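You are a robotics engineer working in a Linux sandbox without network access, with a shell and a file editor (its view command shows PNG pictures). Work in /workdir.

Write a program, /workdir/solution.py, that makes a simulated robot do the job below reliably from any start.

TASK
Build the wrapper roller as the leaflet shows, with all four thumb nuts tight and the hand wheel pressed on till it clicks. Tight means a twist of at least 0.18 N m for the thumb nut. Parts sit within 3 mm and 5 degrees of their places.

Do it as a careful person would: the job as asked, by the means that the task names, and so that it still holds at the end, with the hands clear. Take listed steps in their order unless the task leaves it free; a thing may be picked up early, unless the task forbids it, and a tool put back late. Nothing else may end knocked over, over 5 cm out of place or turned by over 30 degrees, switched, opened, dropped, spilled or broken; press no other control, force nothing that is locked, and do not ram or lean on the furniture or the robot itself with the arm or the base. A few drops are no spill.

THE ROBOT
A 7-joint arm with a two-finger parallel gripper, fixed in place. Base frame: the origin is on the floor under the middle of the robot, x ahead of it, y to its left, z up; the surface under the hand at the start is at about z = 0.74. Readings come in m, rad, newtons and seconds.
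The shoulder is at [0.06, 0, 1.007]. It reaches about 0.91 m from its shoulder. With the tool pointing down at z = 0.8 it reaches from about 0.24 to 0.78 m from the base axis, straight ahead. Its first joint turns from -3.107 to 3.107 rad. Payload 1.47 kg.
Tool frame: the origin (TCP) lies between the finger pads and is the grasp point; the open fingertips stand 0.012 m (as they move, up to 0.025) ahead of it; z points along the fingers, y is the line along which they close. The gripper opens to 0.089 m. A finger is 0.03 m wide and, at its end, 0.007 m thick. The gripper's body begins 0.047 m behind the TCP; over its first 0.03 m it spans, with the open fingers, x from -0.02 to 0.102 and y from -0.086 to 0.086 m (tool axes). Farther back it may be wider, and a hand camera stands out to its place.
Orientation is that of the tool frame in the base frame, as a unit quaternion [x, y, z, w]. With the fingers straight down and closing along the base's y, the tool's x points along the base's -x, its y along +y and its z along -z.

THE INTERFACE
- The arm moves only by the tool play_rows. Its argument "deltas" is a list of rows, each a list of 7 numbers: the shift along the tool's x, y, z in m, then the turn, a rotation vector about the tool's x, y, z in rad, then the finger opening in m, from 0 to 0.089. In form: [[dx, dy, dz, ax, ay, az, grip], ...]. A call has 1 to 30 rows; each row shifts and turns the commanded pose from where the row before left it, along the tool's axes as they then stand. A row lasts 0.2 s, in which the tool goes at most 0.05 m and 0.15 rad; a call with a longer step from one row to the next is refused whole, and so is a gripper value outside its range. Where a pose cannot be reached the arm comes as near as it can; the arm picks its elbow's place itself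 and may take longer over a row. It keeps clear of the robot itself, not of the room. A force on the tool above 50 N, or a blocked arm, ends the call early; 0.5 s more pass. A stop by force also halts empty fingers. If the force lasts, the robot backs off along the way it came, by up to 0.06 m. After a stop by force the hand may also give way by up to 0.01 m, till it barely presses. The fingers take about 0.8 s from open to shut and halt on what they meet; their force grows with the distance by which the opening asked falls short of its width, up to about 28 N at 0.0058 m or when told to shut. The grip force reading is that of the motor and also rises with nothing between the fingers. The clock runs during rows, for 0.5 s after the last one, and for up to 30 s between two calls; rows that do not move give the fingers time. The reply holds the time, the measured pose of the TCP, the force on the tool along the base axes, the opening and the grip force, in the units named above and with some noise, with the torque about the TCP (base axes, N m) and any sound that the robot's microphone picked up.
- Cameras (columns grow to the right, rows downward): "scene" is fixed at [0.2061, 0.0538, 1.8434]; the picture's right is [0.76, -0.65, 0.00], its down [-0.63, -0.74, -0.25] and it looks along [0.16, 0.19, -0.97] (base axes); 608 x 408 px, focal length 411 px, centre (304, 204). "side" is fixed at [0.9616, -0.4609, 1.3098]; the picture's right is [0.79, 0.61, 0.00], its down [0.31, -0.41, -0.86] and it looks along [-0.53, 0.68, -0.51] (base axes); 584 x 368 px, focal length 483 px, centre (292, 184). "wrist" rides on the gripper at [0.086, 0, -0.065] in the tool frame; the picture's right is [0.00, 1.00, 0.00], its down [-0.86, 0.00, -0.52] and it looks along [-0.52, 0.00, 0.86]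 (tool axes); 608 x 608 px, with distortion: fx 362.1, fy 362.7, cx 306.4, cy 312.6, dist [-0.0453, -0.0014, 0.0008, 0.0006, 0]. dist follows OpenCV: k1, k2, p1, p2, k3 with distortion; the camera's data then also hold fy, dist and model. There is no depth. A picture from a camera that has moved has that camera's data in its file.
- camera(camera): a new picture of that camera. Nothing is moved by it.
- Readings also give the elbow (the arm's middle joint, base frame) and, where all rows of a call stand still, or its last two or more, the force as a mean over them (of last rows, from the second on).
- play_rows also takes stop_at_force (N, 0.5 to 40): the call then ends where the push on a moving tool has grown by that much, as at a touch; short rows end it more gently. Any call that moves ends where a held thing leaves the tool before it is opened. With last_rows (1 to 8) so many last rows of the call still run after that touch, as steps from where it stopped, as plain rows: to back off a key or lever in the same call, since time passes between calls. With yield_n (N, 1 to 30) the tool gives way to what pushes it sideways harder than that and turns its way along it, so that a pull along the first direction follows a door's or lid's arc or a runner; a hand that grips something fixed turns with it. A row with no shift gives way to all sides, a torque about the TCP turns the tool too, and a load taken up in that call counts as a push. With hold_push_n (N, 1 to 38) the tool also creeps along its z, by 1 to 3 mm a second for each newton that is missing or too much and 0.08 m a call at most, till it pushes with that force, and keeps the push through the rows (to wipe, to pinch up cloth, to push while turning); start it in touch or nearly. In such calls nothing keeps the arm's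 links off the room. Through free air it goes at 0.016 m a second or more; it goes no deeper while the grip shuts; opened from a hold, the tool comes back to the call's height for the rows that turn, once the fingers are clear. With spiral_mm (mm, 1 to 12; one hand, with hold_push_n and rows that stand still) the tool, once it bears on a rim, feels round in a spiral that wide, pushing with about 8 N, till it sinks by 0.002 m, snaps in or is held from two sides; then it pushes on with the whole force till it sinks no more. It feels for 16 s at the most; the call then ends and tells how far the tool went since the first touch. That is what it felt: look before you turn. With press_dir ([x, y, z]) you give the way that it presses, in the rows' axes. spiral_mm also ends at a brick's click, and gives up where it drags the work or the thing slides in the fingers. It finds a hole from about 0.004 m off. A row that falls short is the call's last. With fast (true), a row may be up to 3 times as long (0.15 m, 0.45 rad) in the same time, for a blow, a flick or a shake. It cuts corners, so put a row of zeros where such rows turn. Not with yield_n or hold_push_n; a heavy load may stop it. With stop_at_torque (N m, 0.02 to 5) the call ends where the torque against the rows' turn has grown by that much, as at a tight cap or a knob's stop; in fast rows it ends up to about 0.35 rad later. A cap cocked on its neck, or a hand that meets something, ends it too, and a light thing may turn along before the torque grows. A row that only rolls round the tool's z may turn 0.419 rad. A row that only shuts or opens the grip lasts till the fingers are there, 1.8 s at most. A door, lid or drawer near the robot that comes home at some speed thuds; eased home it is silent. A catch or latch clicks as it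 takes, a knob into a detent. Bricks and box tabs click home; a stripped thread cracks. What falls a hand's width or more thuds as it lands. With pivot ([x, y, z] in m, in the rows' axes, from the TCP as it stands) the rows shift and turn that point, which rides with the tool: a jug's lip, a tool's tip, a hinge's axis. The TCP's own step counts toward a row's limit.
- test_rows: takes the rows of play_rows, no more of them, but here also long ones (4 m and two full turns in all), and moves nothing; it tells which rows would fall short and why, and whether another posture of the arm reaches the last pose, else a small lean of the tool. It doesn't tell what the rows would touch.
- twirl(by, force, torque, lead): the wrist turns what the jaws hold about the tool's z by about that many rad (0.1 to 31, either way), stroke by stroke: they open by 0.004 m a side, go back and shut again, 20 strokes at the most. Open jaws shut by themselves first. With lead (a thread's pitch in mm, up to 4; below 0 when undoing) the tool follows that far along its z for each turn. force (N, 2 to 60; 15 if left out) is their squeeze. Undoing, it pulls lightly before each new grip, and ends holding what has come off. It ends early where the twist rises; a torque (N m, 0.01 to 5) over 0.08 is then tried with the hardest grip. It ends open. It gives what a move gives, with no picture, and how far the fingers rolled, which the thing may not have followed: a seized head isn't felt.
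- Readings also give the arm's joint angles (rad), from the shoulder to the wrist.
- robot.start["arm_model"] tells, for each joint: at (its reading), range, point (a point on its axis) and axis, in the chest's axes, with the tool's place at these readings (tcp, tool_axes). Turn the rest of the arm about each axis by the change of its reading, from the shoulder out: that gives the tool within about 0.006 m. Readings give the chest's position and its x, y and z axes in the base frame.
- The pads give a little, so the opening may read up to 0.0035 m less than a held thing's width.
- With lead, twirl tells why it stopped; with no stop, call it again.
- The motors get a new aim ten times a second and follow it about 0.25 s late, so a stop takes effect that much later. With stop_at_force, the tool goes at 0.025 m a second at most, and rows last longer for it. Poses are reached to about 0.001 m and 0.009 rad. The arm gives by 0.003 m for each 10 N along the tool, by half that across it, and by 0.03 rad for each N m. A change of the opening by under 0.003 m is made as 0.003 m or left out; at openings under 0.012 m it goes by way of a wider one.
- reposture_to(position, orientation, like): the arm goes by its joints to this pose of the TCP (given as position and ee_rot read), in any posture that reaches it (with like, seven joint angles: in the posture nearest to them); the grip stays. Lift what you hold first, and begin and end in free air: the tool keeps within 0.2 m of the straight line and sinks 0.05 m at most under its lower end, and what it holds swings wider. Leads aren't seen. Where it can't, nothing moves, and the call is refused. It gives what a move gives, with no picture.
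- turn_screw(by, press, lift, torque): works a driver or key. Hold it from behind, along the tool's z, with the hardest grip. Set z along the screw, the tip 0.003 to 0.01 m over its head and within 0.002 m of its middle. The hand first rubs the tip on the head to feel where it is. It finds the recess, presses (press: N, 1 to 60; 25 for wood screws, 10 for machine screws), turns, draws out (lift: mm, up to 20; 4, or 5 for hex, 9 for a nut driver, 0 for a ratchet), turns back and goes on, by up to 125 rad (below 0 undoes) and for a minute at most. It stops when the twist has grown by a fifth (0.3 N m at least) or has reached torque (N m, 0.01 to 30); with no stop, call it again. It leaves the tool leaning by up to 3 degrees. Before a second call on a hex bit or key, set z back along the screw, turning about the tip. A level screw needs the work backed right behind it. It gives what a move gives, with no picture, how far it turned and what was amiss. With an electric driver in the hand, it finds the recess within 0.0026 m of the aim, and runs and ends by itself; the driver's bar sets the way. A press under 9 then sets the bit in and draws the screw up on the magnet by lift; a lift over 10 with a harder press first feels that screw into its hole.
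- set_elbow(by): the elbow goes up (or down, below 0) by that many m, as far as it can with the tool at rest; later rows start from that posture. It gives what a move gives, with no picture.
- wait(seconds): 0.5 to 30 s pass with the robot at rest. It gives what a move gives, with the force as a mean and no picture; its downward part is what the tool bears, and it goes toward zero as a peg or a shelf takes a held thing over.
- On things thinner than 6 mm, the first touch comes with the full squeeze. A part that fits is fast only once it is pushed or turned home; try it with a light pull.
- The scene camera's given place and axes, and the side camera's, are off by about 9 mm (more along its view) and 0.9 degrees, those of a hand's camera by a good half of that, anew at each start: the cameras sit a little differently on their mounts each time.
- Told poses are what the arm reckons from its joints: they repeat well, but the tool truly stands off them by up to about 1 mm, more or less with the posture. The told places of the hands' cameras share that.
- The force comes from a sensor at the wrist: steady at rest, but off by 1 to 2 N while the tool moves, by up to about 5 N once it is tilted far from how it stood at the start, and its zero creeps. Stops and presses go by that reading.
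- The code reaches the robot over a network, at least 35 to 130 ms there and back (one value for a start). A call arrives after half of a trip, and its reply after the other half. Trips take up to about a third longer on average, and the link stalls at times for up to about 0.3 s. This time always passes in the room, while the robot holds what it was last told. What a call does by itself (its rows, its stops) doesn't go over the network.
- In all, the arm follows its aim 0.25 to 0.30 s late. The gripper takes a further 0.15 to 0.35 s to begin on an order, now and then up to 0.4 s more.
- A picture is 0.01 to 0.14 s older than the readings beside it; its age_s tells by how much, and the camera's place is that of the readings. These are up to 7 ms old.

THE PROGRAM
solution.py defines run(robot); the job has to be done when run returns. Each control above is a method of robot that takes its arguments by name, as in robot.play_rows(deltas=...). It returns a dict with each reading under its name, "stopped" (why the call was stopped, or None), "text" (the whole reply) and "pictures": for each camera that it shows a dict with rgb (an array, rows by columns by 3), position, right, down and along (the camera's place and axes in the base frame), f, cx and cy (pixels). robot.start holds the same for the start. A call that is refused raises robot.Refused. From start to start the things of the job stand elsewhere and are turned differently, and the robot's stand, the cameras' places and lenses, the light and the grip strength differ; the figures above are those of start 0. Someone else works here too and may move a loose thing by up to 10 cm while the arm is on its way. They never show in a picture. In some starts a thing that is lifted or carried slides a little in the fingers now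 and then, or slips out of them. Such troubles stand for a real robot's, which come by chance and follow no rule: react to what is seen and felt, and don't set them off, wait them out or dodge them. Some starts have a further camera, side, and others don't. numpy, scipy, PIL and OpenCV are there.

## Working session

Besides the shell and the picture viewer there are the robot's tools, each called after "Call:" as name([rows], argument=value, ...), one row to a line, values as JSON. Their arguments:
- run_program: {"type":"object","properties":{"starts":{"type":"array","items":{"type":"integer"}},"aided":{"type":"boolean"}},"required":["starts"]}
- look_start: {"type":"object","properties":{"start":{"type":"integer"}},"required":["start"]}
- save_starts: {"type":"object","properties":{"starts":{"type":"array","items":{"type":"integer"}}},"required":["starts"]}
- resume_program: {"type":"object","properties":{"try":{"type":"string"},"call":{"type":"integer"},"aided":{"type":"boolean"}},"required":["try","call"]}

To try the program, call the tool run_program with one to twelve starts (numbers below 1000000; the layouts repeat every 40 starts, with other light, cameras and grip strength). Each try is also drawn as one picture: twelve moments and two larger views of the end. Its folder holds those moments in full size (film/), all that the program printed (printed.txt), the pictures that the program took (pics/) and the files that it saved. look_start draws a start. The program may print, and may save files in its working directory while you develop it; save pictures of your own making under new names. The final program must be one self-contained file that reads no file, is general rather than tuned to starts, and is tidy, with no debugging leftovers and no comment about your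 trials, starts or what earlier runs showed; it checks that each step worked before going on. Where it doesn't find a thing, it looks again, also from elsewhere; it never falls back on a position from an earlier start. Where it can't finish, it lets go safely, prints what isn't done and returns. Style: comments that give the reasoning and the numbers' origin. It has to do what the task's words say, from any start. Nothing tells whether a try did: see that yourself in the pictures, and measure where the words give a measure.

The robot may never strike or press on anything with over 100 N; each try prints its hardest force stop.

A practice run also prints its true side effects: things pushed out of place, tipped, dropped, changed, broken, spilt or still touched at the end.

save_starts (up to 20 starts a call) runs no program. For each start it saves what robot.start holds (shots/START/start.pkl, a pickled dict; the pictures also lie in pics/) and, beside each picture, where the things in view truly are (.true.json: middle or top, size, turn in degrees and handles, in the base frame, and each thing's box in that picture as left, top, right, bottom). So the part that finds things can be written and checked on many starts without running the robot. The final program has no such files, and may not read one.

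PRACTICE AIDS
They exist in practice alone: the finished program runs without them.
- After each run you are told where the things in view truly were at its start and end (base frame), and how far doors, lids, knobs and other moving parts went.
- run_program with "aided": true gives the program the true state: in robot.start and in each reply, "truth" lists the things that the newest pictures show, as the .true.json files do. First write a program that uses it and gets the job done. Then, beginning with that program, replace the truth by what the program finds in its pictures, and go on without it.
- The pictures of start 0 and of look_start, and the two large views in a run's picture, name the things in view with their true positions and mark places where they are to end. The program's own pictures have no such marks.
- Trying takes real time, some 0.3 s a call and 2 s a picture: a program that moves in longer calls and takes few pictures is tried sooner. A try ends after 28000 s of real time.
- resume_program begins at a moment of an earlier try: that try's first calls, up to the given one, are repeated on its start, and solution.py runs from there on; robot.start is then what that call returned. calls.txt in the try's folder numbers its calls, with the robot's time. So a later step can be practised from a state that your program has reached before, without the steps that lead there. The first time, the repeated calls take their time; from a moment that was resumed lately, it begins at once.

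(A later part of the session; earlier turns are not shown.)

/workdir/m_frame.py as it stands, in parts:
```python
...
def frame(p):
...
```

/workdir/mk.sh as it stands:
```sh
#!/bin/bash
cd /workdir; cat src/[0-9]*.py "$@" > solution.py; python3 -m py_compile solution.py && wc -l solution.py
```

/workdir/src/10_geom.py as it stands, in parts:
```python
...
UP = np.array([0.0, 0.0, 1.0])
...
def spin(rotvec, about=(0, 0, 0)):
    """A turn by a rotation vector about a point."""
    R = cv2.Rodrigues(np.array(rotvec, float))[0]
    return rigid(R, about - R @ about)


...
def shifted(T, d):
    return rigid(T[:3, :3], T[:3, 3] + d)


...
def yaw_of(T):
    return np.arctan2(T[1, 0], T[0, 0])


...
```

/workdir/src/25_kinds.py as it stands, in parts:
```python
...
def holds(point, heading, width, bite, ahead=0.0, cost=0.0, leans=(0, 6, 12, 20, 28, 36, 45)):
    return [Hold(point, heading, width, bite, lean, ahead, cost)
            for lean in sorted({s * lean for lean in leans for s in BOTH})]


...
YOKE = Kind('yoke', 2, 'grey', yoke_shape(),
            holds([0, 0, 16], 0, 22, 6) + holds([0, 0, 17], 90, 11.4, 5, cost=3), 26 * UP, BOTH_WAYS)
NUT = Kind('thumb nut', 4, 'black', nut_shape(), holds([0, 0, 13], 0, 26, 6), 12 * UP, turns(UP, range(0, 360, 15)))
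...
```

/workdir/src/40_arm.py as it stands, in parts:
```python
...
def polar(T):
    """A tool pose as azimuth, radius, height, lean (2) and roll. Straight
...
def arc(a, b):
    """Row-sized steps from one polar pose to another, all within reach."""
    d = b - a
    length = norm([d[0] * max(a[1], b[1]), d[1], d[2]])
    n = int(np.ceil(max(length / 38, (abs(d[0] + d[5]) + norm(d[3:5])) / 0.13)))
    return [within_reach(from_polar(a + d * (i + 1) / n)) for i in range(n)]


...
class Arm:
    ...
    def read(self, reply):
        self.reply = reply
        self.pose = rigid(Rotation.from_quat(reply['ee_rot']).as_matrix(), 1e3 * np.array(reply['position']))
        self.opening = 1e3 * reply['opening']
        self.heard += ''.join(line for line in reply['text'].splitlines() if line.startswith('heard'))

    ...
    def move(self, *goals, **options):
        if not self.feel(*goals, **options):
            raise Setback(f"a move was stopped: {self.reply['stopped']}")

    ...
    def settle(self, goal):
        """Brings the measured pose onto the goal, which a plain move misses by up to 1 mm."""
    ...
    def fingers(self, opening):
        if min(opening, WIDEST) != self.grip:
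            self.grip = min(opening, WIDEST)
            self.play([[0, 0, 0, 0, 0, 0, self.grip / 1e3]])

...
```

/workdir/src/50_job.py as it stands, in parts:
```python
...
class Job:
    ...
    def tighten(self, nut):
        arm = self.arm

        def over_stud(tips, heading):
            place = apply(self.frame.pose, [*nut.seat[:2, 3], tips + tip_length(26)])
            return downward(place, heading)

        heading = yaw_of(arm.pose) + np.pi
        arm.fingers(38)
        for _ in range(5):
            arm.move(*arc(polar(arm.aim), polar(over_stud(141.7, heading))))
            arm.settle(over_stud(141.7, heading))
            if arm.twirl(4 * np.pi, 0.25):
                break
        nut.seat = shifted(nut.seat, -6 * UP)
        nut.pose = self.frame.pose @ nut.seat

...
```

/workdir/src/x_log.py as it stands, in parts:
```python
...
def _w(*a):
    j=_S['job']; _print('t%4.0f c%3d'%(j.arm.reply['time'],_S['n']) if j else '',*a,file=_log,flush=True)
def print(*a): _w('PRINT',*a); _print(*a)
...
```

```bash
cd /workdir; cut -c1-210 runs/021_start0/log.txt; echo; cut -c1-210 runs/021_start1/log.txt | tail -50
```

```text
t 100 c 73 survey: frame [515.8 201.1 740.0 | -0.0 0.0 -45.0] mount [3.5 -4.4 -4.8 | 0.2 0.2 0.3] strangers 2404
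t 100 c 73    leafl 0.72 drive 0.71 upper 0.71 feed  0.73 gear  0.77 hand  0.72 yoke 0.62 yoke 0.61 brass 0.54 brass 0.50 white 0.62 white 0.50 black 0.65 black 0.65 thumb 0.82 thumb 0.80 thumb 0.79 thumb 0.78
t 100 c 73 TAKE brass bearing final hold 0 [88.0, 395.0, 740.0]
t 148 c 86     shut [-439.0, -169.3, 34.7] F[0.4, -0.4, 0.2] T[0.04, 0.01, -0.01] o20.8 g28 q7 0.9 
t 157 c 92     frame p18 [-0.0 0.3 0.0 | 0.0 0.0 0.0] 0.84
t 157 c 92     load  p18 [0.9 -0.4 0.7 | 0.0 0.7 -0.1] 0.70 o20.8 true-est [-0.0, 1.5, 0.9]
t 160 c 95     frame p19 [0.1 0.6 0.1 | 0.0 -0.0 -0.1] 0.81
t 160 c 95     load  p19 [0.3 -0.1 -0.3 | 0.0 0.2 -0.0] 0.68 o20.8 true-est [0.7, 1.0, 1.1]
t 174 c105     stop [-84.4, -4.9, 74.7] F[-0.1, -0.4, 0.6] T[-0.01, -0.04, -0.01] o20.8 g28 q7 -0.3 stopped in row 18: TOUCH
t 174 c105     short -0.6
t 177 c107 TAKE brass bearing final hold 0 [332.0, 294.0, 740.0]
t 196 c119     shut [-191.7, -63.8, 35.0] F[0.3, -0.3, 0.6] T[0.04, 0.03, -0.0] o20.8 g28 q7 -2.1 
t 205 c125     frame p21 [0.2 -0.6 -0.1 | 0.0 0.0 0.0] 0.83
t 205 c125     load  p21 [-0.7 -0.4 0.3 | 0.0 1.1 -0.1] 0.68 o20.8 true-est [0.1, 0.4, 0.4]
t 208 c128     frame p22 [-0.1 0.6 0.0 | -0.0 -0.0 0.1] 0.82
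t 208 c128     load  p22 [-0.1 -0.1 0.1 | 0.0 -0.0 -0.0] 0.66 o20.8 true-est [0.9, 0.4, 0.1]
t 221 c138     stop [85.9, -2.8, 91.5] F[0.1, 0.1, 0.7] T[-0.05, 0.08, -0.04] o20.8 g28 q7 -0.6 stopped in row 17: TOUCH
t 221 c138     short 16.0
t 224 c140 TAKE drive roller final hold 0 [343.0, 420.0, 761.0]
t 247 c156     shut [-277.3, 31.9, 37.6] F[-0.1, 0.2, 0.0] T[0.04, 0.08, -0.02] o29.6 g28 q7 -1.0 
t 254 c161     frame p24 [-0.3 -0.8 0.0 | 0.0 0.0 -0.0] 0.75
t 254 c161     load  p24 [0.7 -0.5 0.7 | 0.0 1.5 -0.3] 0.66 o29.6 true-est [-0.2, 0.2, -2.2]
t 257 c164     frame p25 [0.5 -0.3 -0.1 | -0.0 -0.0 0.0] 0.75
t 257 c164     load  p25 [0.5 -0.1 0.7 | 0.0 -0.8 -0.0] 0.62 o29.6 true-est [-0.4, 0.4, -1.4]
t 269 c173     stop [0.6, 1.2, 76.6] F[0.2, -0.4, -1.8] T[0.02, 0.12, 0.02] o29.6 g28 q7 -1.9 stopped in row 15: TOUCH
t 269 c173     short 2.4
t 272 c175 TAKE white bearing final hold 0 [152.0, 535.0, 740.0]
t 295 c192     shut [-493.6, -21.8, 41.9] F[0.3, -0.3, 0.6] T[0.04, 0.02, -0.02] o20.8 g28 q7 -0.5 
t 304 c198     frame p27 [-0.6 0.1 -0.3 | -0.0 -0.0 0.0] 0.83
t 304 c198     load  p27 [0.9 -0.4 -0.2 | 0.0 0.2 -0.1] 0.80 o20.8 true-est [0.6, -0.0, -0.7]
t 307 c201     frame p28 [0.2 -0.1 -0.1 | 0.0 -0.0 -0.0] 0.81
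t 307 c201     load  p28 [0.3 -0.1 -0.2 | 0.0 -0.3 0.0] 0.71 o20.8 true-est [0.7, 0.3, -1.1]
t 320 c211     stop [-84.1, -0.0, 100.4] F[-0.1, 0.6, 1.0] T[0.01, 0.03, -0.01] o20.8 g28 q7 -0.3 stopped in row 14: TOUCH
t 320 c211     short 0.8
t 323 c213 TAKE white bearing final hold 11 [392.0, 192.0, 740.0]
t 347 c232     shut [-71.0, -94.9, 39.3] F[1.8, 0.6, -0.3] T[-0.08, 0.23, 0.05] o0.0 g21 q7 0.7 
t 347 c232 PRINT the fingers missed the white bearing
t 350 c234 TAKE white bearing final hold 7 [393.0, 192.0, 740.0]
t 356 c240 SEARCH white bearing [392.3 194.9 740.0 | 0.0 0.0 27.2] p30 true-est [-43.4, 16.1, -0.5]
t 376 c254     now ['[372.1 237.3 740.0 | -0.0 0.0 32.4]']
t 376 c254 PRINT the white bearing was not at its place
t 381 c255 TAKE white bearing final hold 0 [372.0, 237.0, 740.0]
t 407 c273     shut [-126.5, -76.3, 42.4] F[0.0, -0.3, -0.1] T[0.04, -0.01, -0.0] o20.8 g28 q7 -1.5 
t 414 c278     frame p35 [0.2 0.8 0.2 | 0.0 -0.0 -0.1] 0.83
t 414 c278     load  p35 [0.4 -0.4 -0.4 | 0.0 0.3 -0.1] 0.76 o20.8 true-est [0.3, 0.0, -0.6]
t 418 c281     frame p36 [-0.4 -0.6 -0.2 | -0.0 0.0 -0.1] 0.82
t 418 c281     load  p36 [0.1 -0.1 -0.1 | 0.0 -0.0 -0.0] 0.76 o20.8 true-est [0.9, 0.4, -0.1]
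t 430 c291     short 0.5
t 434 c293 TAKE upper roller final hold 0 [395.0, 451.0, 761.0]
t 460 c309     shut [-261.9, 91.9, 37.4] F[0.4, -0.2, -0.2] T[0.01, 0.06, -0.02] o29.6 g28 q7 -1.1 
t 467 c314     frame p38 [0.2 -0.1 0.5 | 0.0 0.0 0.2] 0.76
t 467 c314     load  p38 [0.4 -0.4 -1.0 | -0.0 -0.1 -0.1] 0.68 o29.6 true-est [0.2, 0.7, -1.6]
t 470 c317     frame p39 [0.1 0.0 -0.1 | -0.0 -0.0 0.1] 0.79
t 470 c317     load  p39 [-0.0 -0.1 0.3 | 0.0 -0.1 0.0] 0.72 o29.6 true-est [0.5, 0.3, -2.2]
t 482 c327     stop [1.2, 0.8, 105.1] F[0.0, -0.4, -2.0] T[-0.01, -0.08, -0.04] o29.6 g28 q7 -1.9 stopped in row 9: TOUCH
t 482 c327     short 2.1
t 485 c329 TAKE black bearing final hold 0 [266.0, 259.0, 740.0]
t 510 c347     shut [-219.4, -135.6, 42.0] F[0.0, 0.0, 0.0] T[-0.0, 0.01, -0.01] o20.8 g28 q7 1.3 
t 517 c352     frame p41 [-0.2 -0.0 0.1 | -0.0 -0.0 0.0] 0.80
t 517 c352     load  p41 [1.7 -0.4 -0.0 | 0.0 0.6 -0.1] 0.73 o20.8 true-est [0.9, 1.1, 0.9]
t 521 c355     frame p42 [-0.1 -0.1 -0.1 | -0.0 -0.0 -0.0] 0.78
t 521 c355     load  p42 [0.3 -0.1 -0.2 | -0.0 0.1 -0.0] 0.74 o20.8 true-est [0.7, 1.4, 0.7]
t 527 c360     short -0.1
t 530 c362 TAKE black bearing final hold 0 [328.0, 210.0, 740.0]
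t 551 c378     shut [-138.6, -126.6, 41.6] F[0.0, -0.3, 0.6] T[0.04, -0.02, -0.03] o20.8 g28 q7 -0.9 
t 555 c380     stop [-16.0, -36.0, 210.8] F[-0.3, -0.3, 0.0] T[0.05, -0.05, -0.02] o0.0 g21 q7 -0.7 heard: thud | stopped in row 9: the held thing left the tool
t 555 c380 PRINT a move was stopped: stopped in row 9: the held thing left the tool; the commanded pose is now the measured one
t 556 c381 SEARCH black bearing [478.7 187.0 908.9 | 0.2 0.2 -27.7] p43 true-est [-68.4, 36.2, -79.9]
t 637 c446     now []
t 637 c446 PRINT Not done: no black bearing can be taken.
t 644 c447 END cpu 133

t 461 c326     load  p39 [-1.0 -0.1 -1.0 | -0.0 -1.6 0.1] 0.65 o29.6 true-est [-0.8, 0.8, -0.6]
t 464 c329     frame p40 [-0.3 -0.1 -0.1 | -0.0 -0.0 0.0] 0.77
t 464 c329     load  p40 [0.3 0.0 -0.5 | -0.0 0.7 0.2] 0.68 o29.6 true-est [-0.5, 0.3, -0.4]
t 475 c339     stop [0.6, 0.2, 104.1] F[-0.0, 0.1, -1.8] T[-0.04, 0.01, 0.0] o29.6 g28 q7 1.0 stopped in row 9: TOUCH
t 475 c339     short 1.9
t 478 c341 TAKE black bearing final hold 0 [376.0, 24.0, 740.0]
t 496 c354     shut [-277.1, -132.7, 41.6] F[0.2, 0.0, 0.5] T[-0.03, -0.0, 0.02] o20.8 g28 q7 -0.2 
t 504 c360     frame p42 [0.1 -0.1 0.4 | -0.0 0.0 0.0] 0.79
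t 504 c360     load  p42 [0.1 -0.3 -0.6 | 0.0 0.8 -0.1] 0.71 o20.8 true-est [-0.1, 0.9, 1.1]
t 507 c363     frame p43 [-0.0 0.1 -0.1 | -0.0 -0.0 -0.0] 0.78
t 507 c363     load  p43 [0.2 -0.0 -0.1 | 0.0 0.2 -0.1] 0.73 o20.8 true-est [-0.1, 0.9, 0.8]
t 517 c373     stop [-84.2, 0.6, 159.5] F[0.3, 0.0, 0.8] T[-0.0, 0.02, 0.03] o20.8 g28 q7 -0.4 stopped in row 4: TOUCH
t 517 c373     short 29.3
t 522 c374     stop [-85.4, 0.7, 130.1] F[-0.2, -0.4, 1.1] T[0.0, -0.04, 0.02] o20.8 g29 q7 -0.4 the tool went since the first touch: [-0.0004, 0.0014, -0.0291] | stopped in row 3: it sank and bears again, or i
t 522 c375     short -0.2
t 525 c377 TAKE black bearing final hold 0 [364.0, -245.0, 740.0]
t 548 c394     shut [-7.2, -141.8, 41.5] F[-0.7, -0.1, 0.8] T[0.01, -0.11, 0.02] o20.8 g28 q7 1.1 
t 555 c399     frame p45 [0.0 -0.3 -0.0 | 0.0 -0.0 0.0] 0.81
t 555 c399     load  p45 [-1.1 -0.2 -0.7 | -0.0 -0.9 0.0] 0.68 o20.8 true-est [-0.6, 0.5, 0.6]
t 558 c402     frame p46 [-0.1 0.1 0.0 | 0.0 -0.0 0.0] 0.76
t 558 c402     load  p46 [-0.4 -0.0 -0.1 | -0.0 1.7 0.0] 0.69 o20.8 true-est [-0.6, 0.2, 0.6]
t 570 c412     stop [84.8, 2.5, 130.2] F[-2.7, -0.0, 2.0] T[0.07, 0.14, -0.02] o20.8 g28 q7 -0.6 stopped in row 8: TOUCH
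t 570 c412     short 0.0
t 572 c414 TAKE gear guard final hold 1 [465.0, -510.0, 740.0]
t 586 c424     shut [265.5, -34.5, 99.8] F[-0.6, -0.0, 0.9] T[-0.04, -0.08, 0.01] o46.1 g28 q7 0.5 
t 594 c429     frame p48 [0.4 0.3 0.0 | 0.0 0.0 0.0] 0.77
t 594 c429     load  p48 [-1.6 -0.2 -0.1 | 0.1 -0.3 0.0] 0.73 o46.1 true-est [0.4, 1.0, 0.3]
t 597 c432     frame p49 [-0.1 0.0 -0.0 | 0.0 -0.0 0.0] 0.78
t 597 c432     load  p49 [-0.2 -0.1 0.3 | -0.0 0.3 0.0] 0.84 o46.1 true-est [0.4, 1.1, 0.8]
t 610 c442     short -0.7
t 614 c444 TAKE yoke final hold 7 [447.0, 42.0, 740.0]
t 632 c456     shut [-297.3, -61.8, 36.7] F[-0.3, 0.2, 0.8] T[-0.01, -0.07, 0.02] o14.1 g28 q7 -0.7 
t 632 c456 PRINT the fingers missed the yoke
t 635 c458 TAKE yoke final hold 7 [447.0, 43.0, 740.0]
t 650 c471     shut [-297.8, -61.8, 37.5] F[0.1, 0.3, 2.4] T[-0.01, -0.02, -0.01] o14.1 g28 q7 -0.8 
t 650 c471 PRINT the fingers missed the yoke
t 653 c473 TAKE yoke final hold 7 [447.0, 43.0, 740.0]
t 665 c482     shut [-297.5, -62.2, 36.6] F[-0.4, 0.4, 0.6] T[-0.08, -0.08, 0.02] o14.1 g28 q7 -0.8 
t 665 c482 PRINT the fingers missed the yoke
t 668 c484 TAKE yoke final hold 7 [447.0, 43.0, 740.0]
t 685 c499     shut [-297.7, -62.3, 36.7] F[-0.1, 0.1, 0.8] T[0.05, -0.08, 0.02] o14.1 g28 q7 -0.8 
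t 685 c499 PRINT the fingers missed the yoke
t 688 c501 TAKE yoke final hold 7 [447.0, 44.0, 740.0]
t 705 c517     shut [-297.7, -61.9, 36.6] F[-0.5, 0.1, 0.2] T[-0.07, -0.12, 0.0] o14.1 g29 q7 -0.7 
t 705 c517 PRINT the fingers missed the yoke
t 709 c519 TAKE yoke final hold 7 [447.0, 44.0, 740.0]
t 726 c535     shut [-297.5, -62.4, 37.0] F[-0.1, 0.3, 0.7] T[-0.07, -0.04, 0.03] o14.1 g28 q7 -0.8 
t 726 c535 PRINT the fingers missed the yoke
t 729 c537 PRINT Not done: the yoke could not be built in.
t 730 c538 END cpu 135
```

```bash
cd /workdir; cut -c1-210 runs/021_start1/log.txt | head -52; ls runs/021_start0/pics | tail -18 | tr '\n' ' '; cat mont.py
```

```text
t  91 c 70 survey: frame [505.0 -254.9 740.0 | -0.0 -0.0 -90.7] mount [-0.4 0.6 -10.7 | -0.2 -0.4 -0.1] strangers 4737
t  91 c 70    leafl 0.77 drive 0.67 upper 0.72 feed  0.77 gear  0.83 hand  0.71 yoke 0.61 yoke 0.58 brass 0.55 brass 0.53 white 0.60 white 0.60 black 0.68 black 0.66 thumb 0.83 thumb 0.83 thumb 0.83 thumb 0.82
t  91 c 70 TAKE brass bearing final hold 0 [294.0, -246.0, 740.0]
t 144 c 88     shut [-4.0, -212.9, 34.3] F[0.1, 0.3, 0.5] T[-0.04, 0.04, 0.01] o20.8 g28 q7 -1.8 
t 147 c 90     stop [-4.2, -212.9, 171.2] F[0.4, 0.1, 0.6] T[-0.03, 0.08, 0.01] o0.0 g20 q7 -1.7 stopped in row 4: the held thing left the tool
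t 147 c 90 PRINT a move was stopped: stopped in row 4: the held thing left the tool; the commanded pose is now the measured one
t 149 c 91 SEARCH brass bearing [294.5 -245.4 876.2 | -0.6 0.2 143.4] p17 true-est [-0.3, 0.5, -136.2]
t 164 c104     now ['[405.9 -185.4 740.0 | 0.0 0.0 19.8]', '[295.0 -243.6 740.0 | -0.0 0.0 15.3]']
t 164 c104 TAKE brass bearing final hold 0 [295.0, -244.0, 740.0]
t 185 c120     shut [-12.3, -211.3, 34.7] F[0.3, 0.5, 0.5] T[-0.02, 0.05, 0.01] o20.8 g28 q7 0.5 
t 192 c125     frame p22 [0.0 -0.1 0.0 | 0.0 0.0 0.0] 0.81
t 192 c125     load  p22 [-0.2 -0.2 -0.2 | 0.0 -1.1 -0.0] 0.63 o20.8 true-est [-0.5, 0.8, 0.4]
t 195 c128     frame p23 [-0.2 0.2 -0.2 | 0.0 -0.0 0.0] 0.78
t 195 c128     load  p23 [-0.3 -0.1 -0.1 | 0.0 1.6 0.0] 0.66 o20.8 true-est [-0.2, 0.6, -0.0]
t 207 c138     stop [-85.4, -2.6, 91.0] F[-0.5, 1.0, -1.3] T[0.07, 0.06, 0.03] o20.8 g28 q7 -0.3 stopped in row 16: TOUCH
t 207 c138     short 16.3
t 211 c140 TAKE brass bearing RELAY hold 13 [406.0, -185.0, 740.0]
t 235 c157     shut [-66.9, -104.3, 34.3] F[0.6, 0.5, 0.4] T[-0.05, 0.04, 0.02] o32.0 g27 q7 1.8 
t 241 c162     load  p25 [-1.5 -0.2 0.2 | 0.0 -0.2 -0.0] 0.73 o32.0 true-est [0.2, -0.3, -0.1]
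t 243 c164     stop [75.0, -124.9, 34.4] F[-0.1, -0.0, 0.6] T[-0.05, 0.04, 0.03] o32.0 g28 q7 1.9 stopped in row 4: TOUCH
t 243 c164     short 0.1
t 246 c166 TAKE brass bearing final hold 0 [384.0, -328.0, 740.0]
t 266 c182     shut [72.1, -120.8, 34.6] F[0.6, 0.5, 0.6] T[-0.04, 0.06, 0.01] o20.8 g28 q7 0.7 
t 273 c187     frame p27 [-0.0 -0.0 -0.1 | -0.0 0.0 -0.1] 0.81
t 273 c187     load  p27 [-0.9 -0.3 -0.4 | 0.0 -1.2 -0.0] 0.64 o20.8 true-est [0.1, 0.1, 0.9]
t 276 c190     frame p28 [-0.2 -0.0 -0.1 | -0.0 0.0 -0.1] 0.79
t 276 c190     load  p28 [-0.2 -0.1 0.1 | 0.0 -0.6 -0.0] 0.62 o20.8 true-est [-0.1, 0.6, 0.5]
t 289 c200     stop [84.1, -2.6, 84.8] F[1.4, 4.0, -1.5] T[-0.04, -0.03, 0.05] o20.8 g28 q7 -0.6 stopped in row 17: TOUCH
t 289 c200     short 10.2
t 292 c202 TAKE drive roller final hold 1 [553.0, 61.0, 761.0]
t 312 c213     shut [-315.8, 42.4, 36.9] F[0.4, 0.8, -0.0] T[-0.03, 0.06, 0.02] o29.6 g28 q7 1.9 
t 318 c218     frame p30 [0.5 -0.1 0.4 | 0.0 -0.0 0.1] 0.72
t 318 c218     load  p30 [0.9 -0.2 -2.0 | -0.0 1.0 0.2] 0.61 o29.6 true-est [-1.9, 0.4, -1.8]
t 322 c221     frame p31 [-0.3 -0.1 -0.2 | 0.0 -0.0 0.0] 0.74
t 322 c221     load  p31 [-1.3 0.0 0.6 | -0.0 -1.7 0.1] 0.67 o29.6 true-est [-1.1, 0.8, -0.4]
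t 334 c231     stop [-0.1, 0.3, 73.3] F[0.2, 0.7, -1.9] T[-0.06, 0.05, -0.02] o29.6 g28 q7 1.1 stopped in row 15: TOUCH
t 334 c231     short 1.9
t 337 c233 TAKE white bearing final hold 0 [453.0, 147.0, 740.0]
t 361 c251     shut [-401.1, -57.2, 41.5] F[0.3, 0.2, 0.3] T[-0.03, 0.03, 0.01] o21.1 g28 q7 -0.7 
t 367 c256     frame p33 [0.2 0.2 -0.0 | -0.0 0.0 0.0] 0.80
t 367 c256     load  p33 [1.5 -0.2 -0.8 | -0.0 0.2 -0.0] 0.77 o20.8 true-est [-0.0, 0.5, -0.1]
t 370 c259     frame p34 [-0.2 -0.2 -0.1 | -0.0 0.0 -0.0] 0.80
t 370 c259     load  p34 [0.2 -0.1 -0.2 | -0.0 0.0 0.1] 0.77 o20.8 true-est [0.0, -0.2, -0.5]
t 383 c269     stop [-85.2, -1.3, 99.4] F[-0.9, 1.1, 0.9] T[-0.06, 0.12, 0.04] o20.8 g28 q7 -0.4 stopped in row 14: TOUCH
t 383 c269     short 0.4
t 386 c271 TAKE white bearing final hold 0 [433.0, -43.0, 740.0]
t 404 c287     shut [-210.9, -75.1, 41.8] F[0.5, 0.1, 0.4] T[-0.02, 0.05, 0.02] o20.8 g28 q7 -0.4 
t 412 c293     frame p36 [0.1 0.0 0.1 | 0.0 -0.0 -0.1] 0.80
t 412 c293     load  p36 [1.2 -0.3 -0.8 | 0.0 0.3 -0.1] 0.80 o20.8 true-est [0.0, 0.1, -0.3]
t 415 c296     frame p37 [-0.1 -0.2 -0.1 | -0.0 -0.0 0.1] 0.80
t 415 c296     load  p37 [0.1 -0.1 -0.1 | 0.0 0.0 -0.0] 0.78 o20.8 true-est [0.0, 0.1, -0.4]
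t 427 c306     short 0.6
452_wrist.json 452_wrist.png 457_wrist.json 457_wrist.png 461_wrist.json 461_wrist.png 466_wrist.json 466_wrist.png 472_wrist.json 472_wrist.png 476_wrist.json 476_wrist.png 481_wrist.json 481_wrist.png 486_wrist.json 486_wrist.png 491_wrist.json 491_wrist.png import sys, cv2, numpy as np
def montage(files, out, cols=2, scale=1.0, crop=None, label=True):
    ims=[]
    for f in files:
        im=cv2.imread(f) if isinstance(f,str) else f
        if im is None: continue
        if crop: im=im[crop[1]:crop[3],crop[0]:crop[2]]
        im=cv2.resize(im,None,fx=scale,fy=scale,interpolation=cv2.INTER_CUBIC if scale>1 else cv2.INTER_AREA)
        if label and isinstance(f,str): cv2.putText(im,'/'.join(f.split('/')[-3:]).replace('pics/','').replace('.png',''),(3,14),0,0.45,(0,255,255),1)
        ims.append(im)
    h=max(i.shape[0] for i in ims); w=max(i.shape[1] for i in ims)
    rows=(len(ims)+cols-1)//cols
    M=np.zeros((rows*h,cols*w,3),np.uint8)
    for k,i in enumerate(ims):
        M[k//cols*h:k//cols*h+i.shape[0],k%cols*w:k%cols*w+i.shape[1]]=i
    cv2.imwrite(out,M)
if __name__=='__main__':
    out,cols,scale=sys.argv[1],int(sys.argv[2]),float(sys.argv[3])
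    a=sys.argv[4:]; crop=None
    if a[0].startswith('c='): crop=[int(x) for x in a[0][2:].split(',')]; a=a[1:]
    montage(a,out,cols,scale,crop)
```

View /workdir/runs/021_start0/film.png

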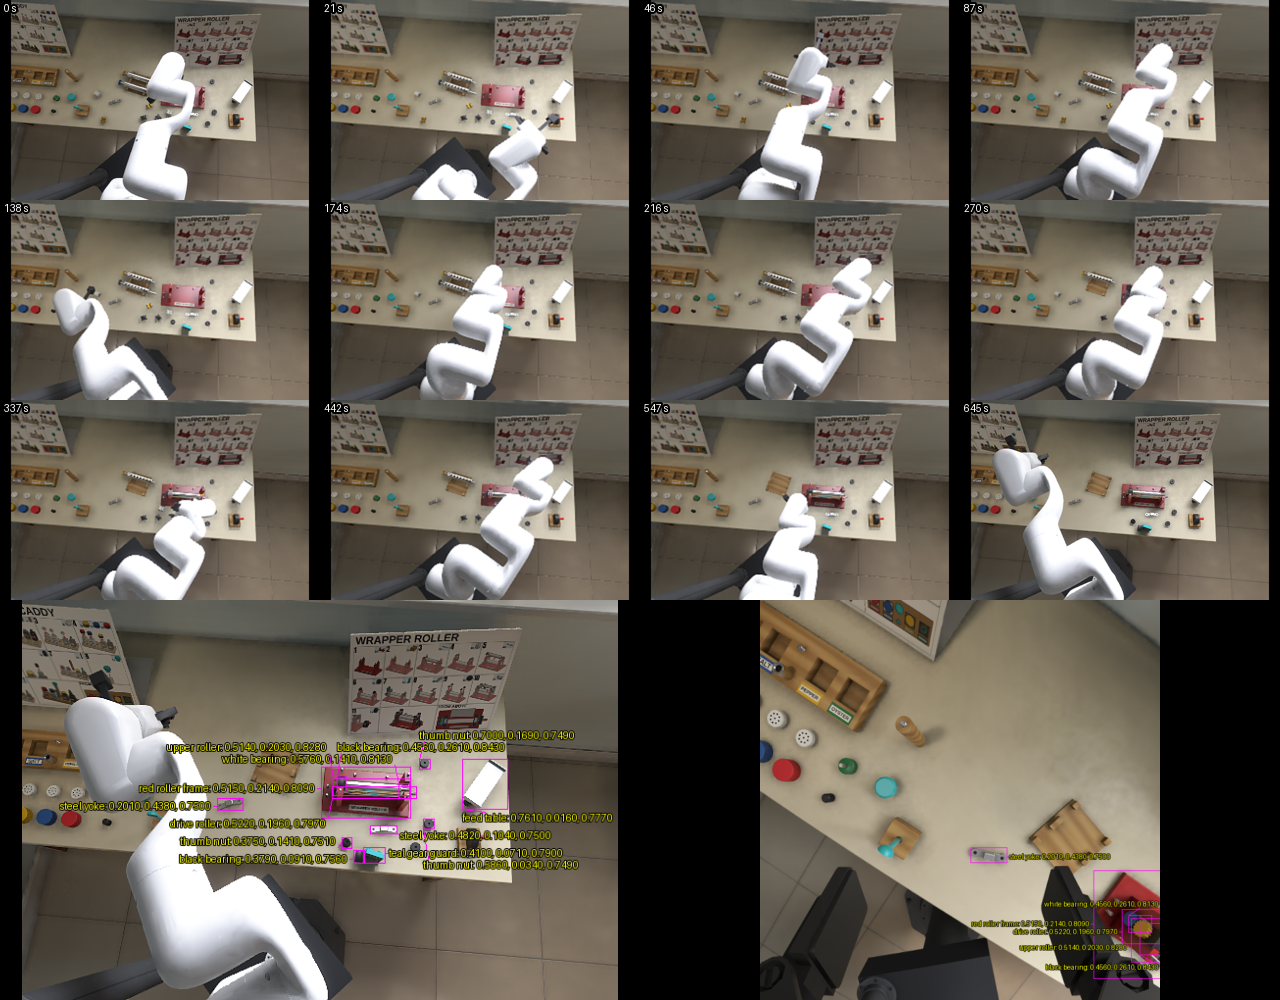

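```bash
cd /workdir; python3 mont.py v/a.png 1 1.0 v/white.png v/brass.png v/black.png; python3 -c "
import cv2; print(cv2.imread('v/a.png').shape)"; cat m_parts.py | head -60
```

```text
(1080, 1800, 3)
from m_frame import *
C=['c%d'%i for i in range(6)]
def P(p): return pose(p['x'],p['y'],p['z'],np.radians(p['yaw']))
def bearing(p):
    s=[box(-p['w']+p['f'],p['w']-p['f'],-p['c'],p['c'],0,p['h'])]
    for g in (-1,1):
        a,b=sorted([g*p['w'],g*(p['w']-p['f'])]); s.append(box(a,b,-p['l'],p['l'],0,p['h']))
    if 'g' in p:
        for g in (-1,1): s.append(line([(-p['w'],g*p['g'],p['h']),(p['w'],g*p['g'],p['h'])],(0,0,1)))
    return s,P(p)
def yoke(p):
    s=[box(-p['w'],p['w'],-p['sy'],p['sy'],0,p['h']),box(-p['bw'],p['bw'],-p['bl'],p['bl'],p['h'],p['bh'])]
    for g in (-1,1): s+=[cyl(0,g*p['sy'],p['r'],0,p['h']),ring(0,g*p['sy'],p['hr'],p['h'])]
    return s,P(p)
def nut(p):
    return [cyl(0,0,p['r'],p['n'],p['h'],n=12),cyl(0,0,p['nr'],0,p['n']),ring(0,0,p['hr'],p['h'])],P(p)
def guard(p):
    s=[box(p['x0'],p['x1'],-p['w'],p['w'],0,p['h'])]
    for g in (-1,1): s+=[cyl(0,g*p['gy'],p['r'],0,p['sh']),ring(0,g*p['gy'],p['hr'],p['sh'])]
    return s,P(p)
def table(p):
    s=[box(-p['l'],p['l'],p['y0'],p['y1'],p['z0'],p['z1']),box(-p['fl'],p['fl'],p['f0'],p['f1'],0,p['fh'])]
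    for g in (-1,1):
        a,b=sorted([g*p['l'],g*(p['l']-p['t'])])
        s+=[box(a,b,p['y0'],p['y1'],p['z1'],p['h']),cyl(g*p['px'],0,p['r'],0,p['sh']),cyl(g*p['px'],0,p['lr'],p['sh'],p['z0'])]
    return s,P(p)
def wheel(p):
    s=[cyl(0,p['zc'],p['r'],-p['t'],p['t'],'x',n=32),ring(0,p['zc'],p['hr'],-p['t'],'x',-1),cyl(p['hy'],p['zc']+p['hz'],p['h1'],p['t'],p['hl'],'x',r2=p['h2'],n=16)]
    s+=[box(p['b0'],p['b1'],-p['bw'],p['bw'],0,p['bh'])]
    return s,P(p)
def roller(p,pre=''):
    zc=p['zc']
    s=[cyl(0,zc,p['r'],-p['l'],p['l'],'x',n=32),cyl(0,zc,p['sr'],p['g1'],p['e'],'x'),cyl(0,zc,p['gr'],p['g0'],p['g1'],'x')]
    return s,P(p)
if __name__=='__main__':
    f=pickle.load(open('pf2.pkl','rb'))
    # z of the table is known to be 740: pin plate thickness by the overall height
    f.update(h=12,floor=38,top=116.5,stop=136)
    V=[View('runs/003_start0/pics/%03d_wrist'%n) for n in (7,11,14,18,21,25,28,32,36,39,43,46,193,211,206,215,144,184)]
    f=fit(frame,f,['x','y','yaw']+C+['top','floor','stop','ptop','gtop'],V,(4,3,2,2),step=3)
    c0={k:f[k] for k in C}
    V=[View('runs/004_start5/pics/%03d_wrist'%n) for n in (15,20,23,27,31,35,38)]
    g=dict(f,x=540-8.5,y=-181-10,yaw=-91,**{k:0 for k in C})
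    g=fit(frame,g,['x','y','yaw']+C,V,(14,10,8,6,4,3,2),step=3)
    g=fit(frame,g,['x','y','yaw']+C+['top','floor','stop','ptop','gtop','h'],V,(3,2),step=3)
    c5={k:g[k] for k in C}
    pickle.dump((c0,c5),open('cal.pkl','wb'))
    draw(frame,g,V[1:],'v/a.png',step=2)
```

```bash
cd /workdir; python3 -c "
import cv2; im=cv2.imread('v/a.png'); cv2.imwrite('v/a.png',cv2.resize(im,None,fx=.75,fy=.75,interpolation=cv2.INTER_AREA))"
```

```text
(no output)
```

View /workdir/v/a.png

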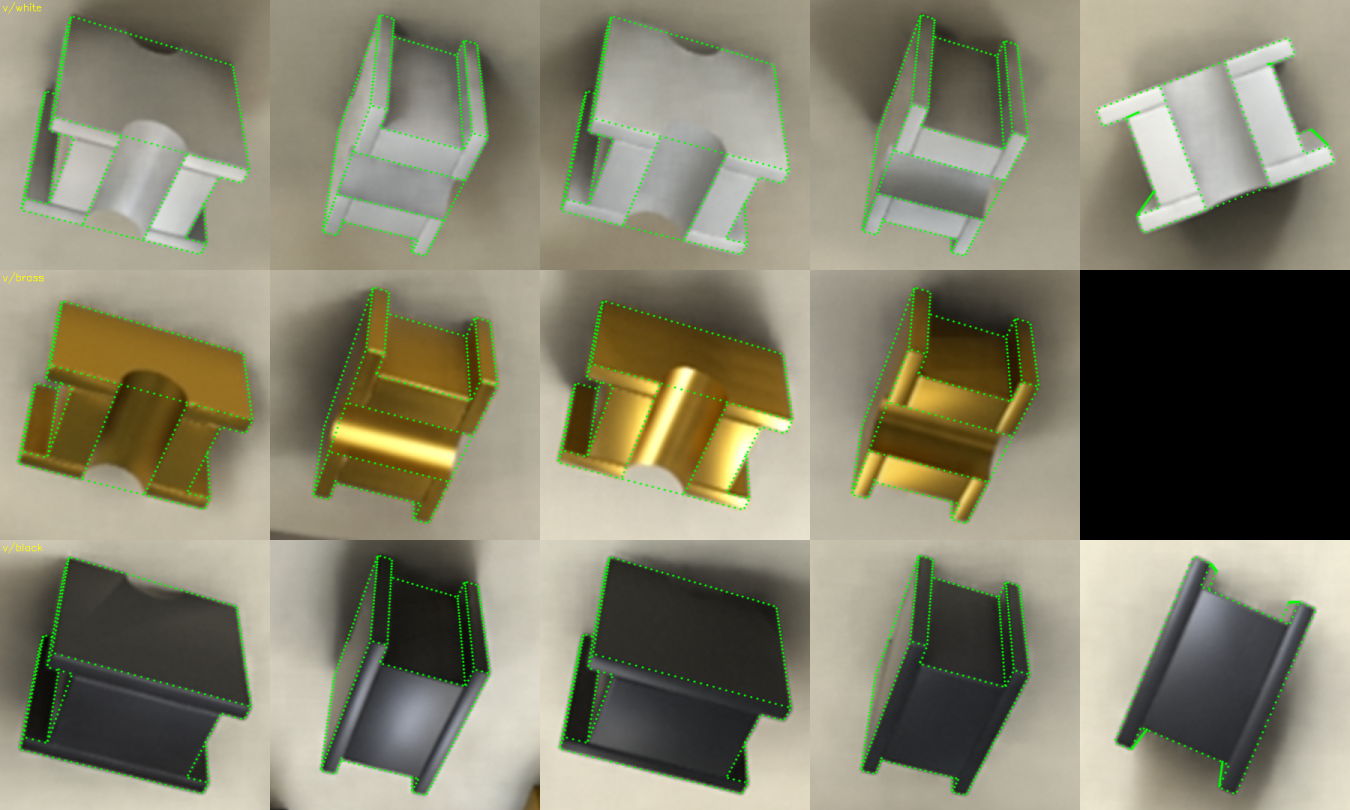

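```bash
cd /workdir; cat > ed.py <<'EOF'
def sub(f,a,b):
    f='/workdir/src/'+f; s=open(f).read(); assert s.count(a)==1,(f,a,s.count(a)); open(f,'w').write(s.replace(a,b))
EOF
python3 - <<'EOF'
from ed import *
sub('25_kinds.py',"holds([0, 0, 17], 90, 11.4, 5, cost=3)","holds([0, 0, 17], 90, 14, 5, cost=3)")
sub('50_job.py','''        nut.seat = shifted(nut.seat, -6 * UP)
''','''        headings = yaw_of(self.frame.pose) + np.radians([90, 270]) + 0.22
        heading = min(headings, key=lambda h: abs(polar(over_stud(134, h))[5] + 0.2))
        arm.move(*arc(polar(arm.aim), polar(over_stud(142, heading))))
        arm.settle(over_stud(142, heading))
        arm.move(over_stud(133.5, heading), step=5, stop_at_force=5)
        arm.fingers(0)
        zero, trace = arm.reply['ft_torque'][2], []
        for _ in range(10):
            arm.move(arm.aim @ spin([0, 0, 0.045]))
            trace.append(round(arm.reply['ft_torque'][2] - zero, 2))
            if trace[-1] > 0.26:
                break
        _w('    torque', trace)
        arm.fingers(36)
        nut.seat = shifted(nut.seat, -6 * UP)
''')
EOF
cat >> src/x_log.py <<'EOF'
_bi=Job.build_in
def _bi2(s,k,seat):
    try: _bi(s,k,seat)
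    except Unfinished as e:
        _w('SKIP',e)
        if s.held: raise
if SKIP: Job.build_in=_bi2
EOF
sed -i '1i SKIP=True' src/x_log.py; ./mk.sh src/x_log.py
```

```text
1396 solution.py
```

Call:
run_program(starts=[2,3,4,5,6,7], aided=true)

```text
start 2: the program ran to its end; ended at 1857 s after 901 calls; force stops 0; side effects: none; picture: runs/022_start2/film.png
truly, at the start (base frame, m): red roller frame middle [0.555, 0.239, 0.809], turned -42.0 degrees; brass bearing middle [0.136, 0.42, 0.749], turned 69.0 degrees; brass bearing middle [0.257, 0.286, 0.749], turned -25.0 degrees; white bearing middle [0.166, 0.499, 0.755], turned -69.0 degrees; white bearing middle [0.471, 0.434, 0.755], turned 36.0 degrees; black bearing middle [0.287, 0.372, 0.754], turned 52.0 degrees; black bearing middle [0.351, 0.173, 0.754], turned 134.0 degrees; drive roller middle [0.311, 0.478, 0.761], turned -29.0 degrees; upper roller middle [0.331, 0.536, 0.761], turned -29.0 degrees; steel yoke middle [0.502, 0.076, 0.75], turned -116.0 degrees; steel yoke middle [0.365, 0.303, 0.75], turned -66.0 degrees; feed table middle [0.763, 0.138, 0.777], turned -44.0 degrees; teal gear guard middle [0.467, 0.013, 0.79], turned 105.0 degrees; thumb nut middle [0.271, 0.2, 0.749], turned 8.0 degrees; thumb nut middle [0.675, 0.258, 0.749], turned 45.0 degrees; thumb nut middle [0.675, 0.095, 0.749], turned 173.0 degrees
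truly, at the end (base frame, m): red roller frame middle [0.555, 0.239, 0.809], turned -42.0 degrees; brass bearing middle [0.62, 0.168, 0.789], turned -42.0 degrees; brass bearing middle [0.494, 0.283, 0.789], turned -42.0 degrees; white bearing middle [0.619, 0.168, 0.813], turned -42.0 degrees; white bearing middle [0.494, 0.283, 0.813], turned -42.0 degrees; black bearing middle [0.62, 0.168, 0.843], turned -42.0 degrees; black bearing middle [0.494, 0.283, 0.843], turned 138.0 degrees; drive roller middle [0.562, 0.222, 0.797], turned -137.0 degrees; upper roller middle [0.553, 0.228, 0.828], turned 28.0 degrees; steel yoke middle [0.495, 0.283, 0.868], turned -42.0 degrees; steel yoke middle [0.62, 0.168, 0.868], turned -42.0 degrees; feed table middle [0.592, 0.264, 0.791], turned 138.0 degrees; teal gear guard middle [0.474, 0.301, 0.804], turned -42.0 degrees; thumb nut middle [0.601, 0.148, 0.875], turned -1.0 degrees; thumb nut middle [0.639, 0.189, 0.875], turned 49.0 degrees; thumb nut middle [0.513, 0.303, 0.875], turned -53.0 degrees
a move was stopped: stopped in row 4: the held thing left the tool; the commanded pose is now the measured one
a move was stopped: stopped in row 2: the force on the tool changed by as much as was asked; the commanded pose now lies on the row's line, as far along as the tool got

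start 3: the program ran to its end; ended at 435 s after 273 calls; force stops 0; side effects: roller mid0 is still touched; picture: runs/022_start3/film.png
truly, at the start (base frame, m): red roller frame middle [0.473, 0.331, 0.809], turned -45.0 degrees; brass bearing middle [0.307, 0.233, 0.749], turned 34.0 degrees; brass bearing middle [0.128, 0.418, 0.749], turned -97.0 degrees; white bearing middle [-0.002, 0.5, 0.755], turned -133.0 degrees; white bearing middle [0.189, 0.297, 0.755], turned -134.0 degrees; black bearing middle [0.269, 0.187, 0.754], turned -161.0 degrees; black bearing middle [0.159, 0.374, 0.754], turned 130.0 degrees; drive roller middle [0.24, 0.469, 0.761], turned -54.0 degrees; upper roller middle [0.283, 0.513, 0.761], turned -54.0 degrees; steel yoke middle [0.081, 0.563, 0.75], turned 126.0 degrees; steel yoke middle [0.458, 0.16, 0.75], turned -45.0 degrees; feed table middle [0.653, 0.177, 0.777], turned 115.0 degrees; teal gear guard middle [0.52, 0.116, 0.79], turned -157.0 degrees; thumb nut middle [0.535, 0.412, 0.749], turned -75.0 degrees; thumb nut middle [0.422, 0.022, 0.749], turned 9.0 degrees; thumb nut middle [0.227, 0.369, 0.749], turned -9.0 degrees
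truly, at the end (base frame, m): red roller frame middle [0.47, 0.33, 0.809], turned -44.0 degrees; brass bearing middle [0.316, 0.216, 0.75], turned -20.0 degrees; brass bearing middle [0.411, 0.376, 0.789], turned -44.0 degrees; white bearing middle [0.41, 0.377, 0.906], turned -44.0 degrees; white bearing middle [0.189, 0.297, 0.755], turned -134.0 degrees; black bearing middle [0.269, 0.187, 0.754], turned -161.0 degrees; black bearing middle [0.159, 0.374, 0.754], turned 130.0 degrees; drive roller middle [0.479, 0.312, 0.791], turned 136.0 degrees; upper roller middle [0.283, 0.513, 0.761], turned -122.0 degrees; steel yoke middle [0.081, 0.563, 0.75], turned 126.0 degrees; steel yoke middle [0.458, 0.16, 0.75], turned -45.0 degrees; feed table middle [0.653, 0.177, 0.777], turned 115.0 degrees; teal gear guard middle [0.52, 0.116, 0.79], turned -157.0 degrees; thumb nut middle [0.535, 0.412, 0.749], turned -75.0 degrees; thumb nut middle [0.422, 0.022, 0.749], turned 9.0 degrees; thumb nut middle [0.227, 0.369, 0.749], turned -9.0 degrees
a move was stopped: stopped in row 4: the held thing left the tool; the commanded pose is now the measured one
the white bearing did not go home
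Not done: a part is still in the hand.

start 4: the program ran to its end; ended at 999 s after 574 calls; force stops 0; side effects: roller nut1 is still touched; picture: runs/022_start4/film.png
truly, at the start (base frame, m): red roller frame middle [0.543, 0.371, 0.809], turned -42.0 degrees; brass bearing middle [0.123, 0.481, 0.749], turned 72.0 degrees; brass bearing middle [0.423, 0.27, 0.749], turned 120.0 degrees; white bearing middle [0.201, 0.336, 0.755], turned 20.0 degrees; white bearing middle [0.208, 0.521, 0.755], turned -77.0 degrees; black bearing middle [0.272, 0.415, 0.754], turned -134.0 degrees; black bearing middle [0.211, 0.446, 0.754], turned 69.0 degrees; drive roller middle [0.271, 0.555, 0.761], turned -50.0 degrees; upper roller middle [0.31, 0.602, 0.761], turned -50.0 degrees; steel yoke middle [0.374, 0.364, 0.75], turned 70.0 degrees; steel yoke middle [0.485, 0.206, 0.75], turned 80.0 degrees; feed table middle [0.694, 0.162, 0.777], turned 153.0 degrees; teal gear guard middle [0.754, 0.232, 0.79], turned -3.0 degrees; thumb nut middle [0.35, 0.273, 0.749], turned 150.0 degrees; thumb nut middle [0.401, 0.156, 0.749], turned -20.0 degrees; thumb nut middle [0.519, 0.009, 0.749], turned -169.0 degrees
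truly, at the end (base frame, m): red roller frame middle [0.544, 0.371, 0.809], turned -42.0 degrees; brass bearing middle [0.609, 0.302, 0.789], turned -42.0 degrees; brass bearing middle [0.482, 0.415, 0.789], turned 138.0 degrees; white bearing middle [0.609, 0.301, 0.813], turned -42.0 degrees; white bearing middle [0.482, 0.415, 0.813], turned -42.0 degrees; black bearing middle [0.482, 0.415, 0.843], turned 138.0 degrees; black bearing middle [0.609, 0.302, 0.843], turned -42.0 degrees; drive roller middle [0.551, 0.354, 0.797], turned 18.0 degrees; upper roller middle [0.543, 0.361, 0.828], turned -8.0 degrees; steel yoke middle [0.609, 0.301, 0.868], turned 138.0 degrees; steel yoke middle [0.482, 0.414, 0.868], turned 138.0 degrees; feed table middle [0.694, 0.162, 0.777], turned 153.0 degrees; teal gear guard middle [0.461, 0.434, 0.804], turned -42.0 degrees; thumb nut middle [0.35, 0.273, 0.749], turned 150.0 degrees; thumb nut middle [0.474, 0.399, 0.968], turned 1.0 degrees; thumb nut middle [0.519, 0.009, 0.749], turned -169.0 degrees
a move was stopped: stopped in row 2: the force on the tool changed by as much as was asked; the commanded pose now lies on the row's line, as far along as the tool got
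the thumb nut did not go home
Not done: a part is still in the hand.

start 5: the program ran to its end; ended at 1377 s after 725 calls; force stops 0; side effects: roller nut0 is still touched; picture: runs/022_start5/film.png
truly, at the start (base frame, m): red roller frame middle [0.54, -0.181, 0.809], turned -91.0 degrees; brass bearing middle [0.278, 0.256, 0.749], turned -87.0 degrees; brass bearing middle [0.454, -0.003, 0.749], turned -35.0 degrees; white bearing middle [0.339, 0.242, 0.755], turned 34.0 degrees; white bearing middle [0.371, 0.046, 0.755], turned 152.0 degrees; black bearing middle [0.413, -0.125, 0.754], turned 133.0 degrees; black bearing middle [0.36, -0.015, 0.754], turned 54.0 degrees; drive roller middle [0.527, 0.104, 0.761], turned -97.0 degrees; upper roller middle [0.588, 0.107, 0.761], turned -97.0 degrees; steel yoke middle [0.342, 0.107, 0.75], turned 114.0 degrees; steel yoke middle [0.306, -0.121, 0.75], turned -118.0 degrees; feed table middle [0.574, -0.526, 0.777], turned 87.0 degrees; teal gear guard middle [0.41, -0.249, 0.79], turned -120.0 degrees; thumb nut middle [0.363, -0.404, 0.749], turned -69.0 degrees; thumb nut middle [0.655, -0.341, 0.749], turned 153.0 degrees; thumb nut middle [0.6, -0.346, 0.749], turned -30.0 degrees
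truly, at the end (base frame, m): red roller frame middle [0.54, -0.181, 0.809], turned -91.0 degrees; brass bearing middle [0.53, -0.275, 0.789], turned -91.0 degrees; brass bearing middle [0.533, -0.105, 0.789], turned -91.0 degrees; white bearing middle [0.532, -0.105, 0.813], turned -91.0 degrees; white bearing middle [0.53, -0.275, 0.813], turned 89.0 degrees; black bearing middle [0.532, -0.105, 0.843], turned 89.0 degrees; black bearing middle [0.53, -0.275, 0.843], turned 89.0 degrees; drive roller middle [0.532, -0.197, 0.797], turned -20.0 degrees; upper roller middle [0.531, -0.186, 0.828], turned -30.0 degrees; steel yoke middle [0.531, -0.106, 0.868], turned 89.0 degrees; steel yoke middle [0.529, -0.276, 0.868], turned -91.0 degrees; feed table middle [0.574, -0.526, 0.777], turned 87.0 degrees; teal gear guard middle [0.533, -0.077, 0.804], turned -91.0 degrees; thumb nut middle [0.563, -0.115, 0.968], turned -46.0 degrees; thumb nut middle [0.655, -0.341, 0.749], turned 153.0 degrees; thumb nut middle [0.504, -0.105, 0.875], turned -62.0 degrees
the fingers missed the yoke
the yoke was not at its place
a move was stopped: stopped in row 2: the force on the tool changed by as much as was asked; the commanded pose now lies on the row's line, as far along as the tool got
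the thumb nut did not go home
Not done: a part is still in the hand.

start 6: the program ran to its end; ended at 1950 s after 964 calls; force stops 0; side effects: none; picture: runs/022_start6/film.png
truly, at the start (base frame, m): red roller frame middle [0.434, 0.349, 0.809], turned -20.0 degrees; brass bearing middle [0.265, 0.283, 0.749], turned 87.0 degrees; brass bearing middle [0.314, 0.663, 0.749], turned 46.0 degrees; white bearing middle [0.013, 0.46, 0.755], turned 175.0 degrees; white bearing middle [0.102, 0.623, 0.755], turned -19.0 degrees; black bearing middle [0.032, 0.526, 0.754], turned 141.0 degrees; black bearing middle [0.177, 0.453, 0.754], turned -24.0 degrees; drive roller middle [0.229, 0.576, 0.761], turned -43.0 degrees; upper roller middle [0.262, 0.628, 0.761], turned -43.0 degrees; steel yoke middle [0.206, 0.339, 0.75], turned -178.0 degrees; steel yoke middle [0.302, 0.247, 0.75], turned -50.0 degrees; feed table middle [0.643, 0.237, 0.777], turned -137.0 degrees; teal gear guard middle [0.399, 0.11, 0.79], turned 40.0 degrees; thumb nut middle [0.16, 0.389, 0.749], turned 21.0 degrees; thumb nut middle [0.545, -0.02, 0.749], turned -74.0 degrees; thumb nut middle [0.612, 0.128, 0.749], turned 63.0 degrees
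truly, at the end (base frame, m): red roller frame middle [0.434, 0.349, 0.809], turned -20.0 degrees; brass bearing middle [0.361, 0.367, 0.789], turned 160.0 degrees; white bearing middle [0.521, 0.308, 0.813], turned 160.0 degrees; white bearing middle [0.361, 0.367, 0.813], turned -20.0 degrees; black bearing middle [0.521, 0.308, 0.843], turned 160.0 degrees; black bearing middle [0.361, 0.367, 0.843], turned -20.0 degrees; drive roller middle [0.447, 0.336, 0.797], turned -111.0 degrees; upper roller middle [0.438, 0.338, 0.828], turned 70.0 degrees; steel yoke middle [0.521, 0.309, 0.868], turned 160.0 degrees; steel yoke middle [0.361, 0.368, 0.868], turned -20.0 degrees; feed table middle [0.459, 0.386, 0.791], turned 160.0 degrees; teal gear guard middle [0.335, 0.377, 0.804], turned -20.0 degrees; thumb nut middle [0.371, 0.393, 0.875], turned 3.0 degrees; thumb nut middle [0.351, 0.341, 0.875], turned -35.0 degrees; thumb nut middle [0.53, 0.334, 0.875], turned 145.0 degrees; thumb nut middle [0.511, 0.282, 0.875], turned 59.0 degrees
the fingers missed the white bearing
the white bearing was not at its place

start 7: the program ran to its end; ended at 294 s after 185 calls; force stops 0; side effects: roller drive is still touched; picture: runs/022_start7/film.png
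truly, at the start (base frame, m): red roller frame middle [0.508, 0.296, 0.809], turned -45.0 degrees; brass bearing middle [0.189, 0.296, 0.749], turned -19.0 degrees; brass bearing middle [0.334, 0.288, 0.749], turned -46.0 degrees; white bearing middle [0.28, 0.301, 0.755], turned -61.0 degrees; white bearing middle [0.161, 0.401, 0.755], turned 101.0 degrees; black bearing middle [0.084, 0.492, 0.754], turned 71.0 degrees; black bearing middle [0.262, 0.44, 0.754], turned -160.0 degrees; drive roller middle [0.329, 0.515, 0.761], turned -34.0 degrees; upper roller middle [0.354, 0.571, 0.761], turned -34.0 degrees; steel yoke middle [0.041, 0.432, 0.75], turned 80.0 degrees; steel yoke middle [0.668, 0.281, 0.75], turned -123.0 degrees; feed table middle [0.52, 0.076, 0.777], turned -135.0 degrees; teal gear guard middle [0.471, 0.167, 0.79], turned -111.0 degrees; thumb nut middle [0.27, 0.222, 0.749], turned 75.0 degrees; thumb nut middle [0.559, -0.019, 0.749], turned -123.0 degrees; thumb nut middle [0.402, 0.121, 0.749], turned -142.0 degrees
truly, at the end (base frame, m): red roller frame middle [0.508, 0.296, 0.809], turned -45.0 degrees; brass bearing middle [0.449, 0.343, 0.789], turned -45.0 degrees; brass bearing middle [0.569, 0.222, 0.789], turned -45.0 degrees; white bearing middle [0.28, 0.301, 0.755], turned -61.0 degrees; white bearing middle [0.161, 0.401, 0.755], turned 101.0 degrees; black bearing middle [0.084, 0.492, 0.754], turned 71.0 degrees; black bearing middle [0.262, 0.44, 0.754], turned -160.0 degrees; drive roller middle [0.515, 0.276, 0.878], turned 45.0 degrees; upper roller middle [0.354, 0.571, 0.761], turned -110.0 degrees; steel yoke middle [0.041, 0.432, 0.75], turned 80.0 degrees; steel yoke middle [0.668, 0.281, 0.75], turned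 -123.0 degrees; feed table middle [0.52, 0.076, 0.777], turned -135.0 degrees; teal gear guard middle [0.471, 0.167, 0.79], turned -111.0 degrees; thumb nut middle [0.27, 0.222, 0.749], turned 75.0 degrees; thumb nut middle [0.559, -0.019, 0.749], turned -123.0 degrees; thumb nut middle [0.402, 0.121, 0.749], turned -142.0 degrees
the drive roller did not go home
Not done: a part is still in the hand.
```

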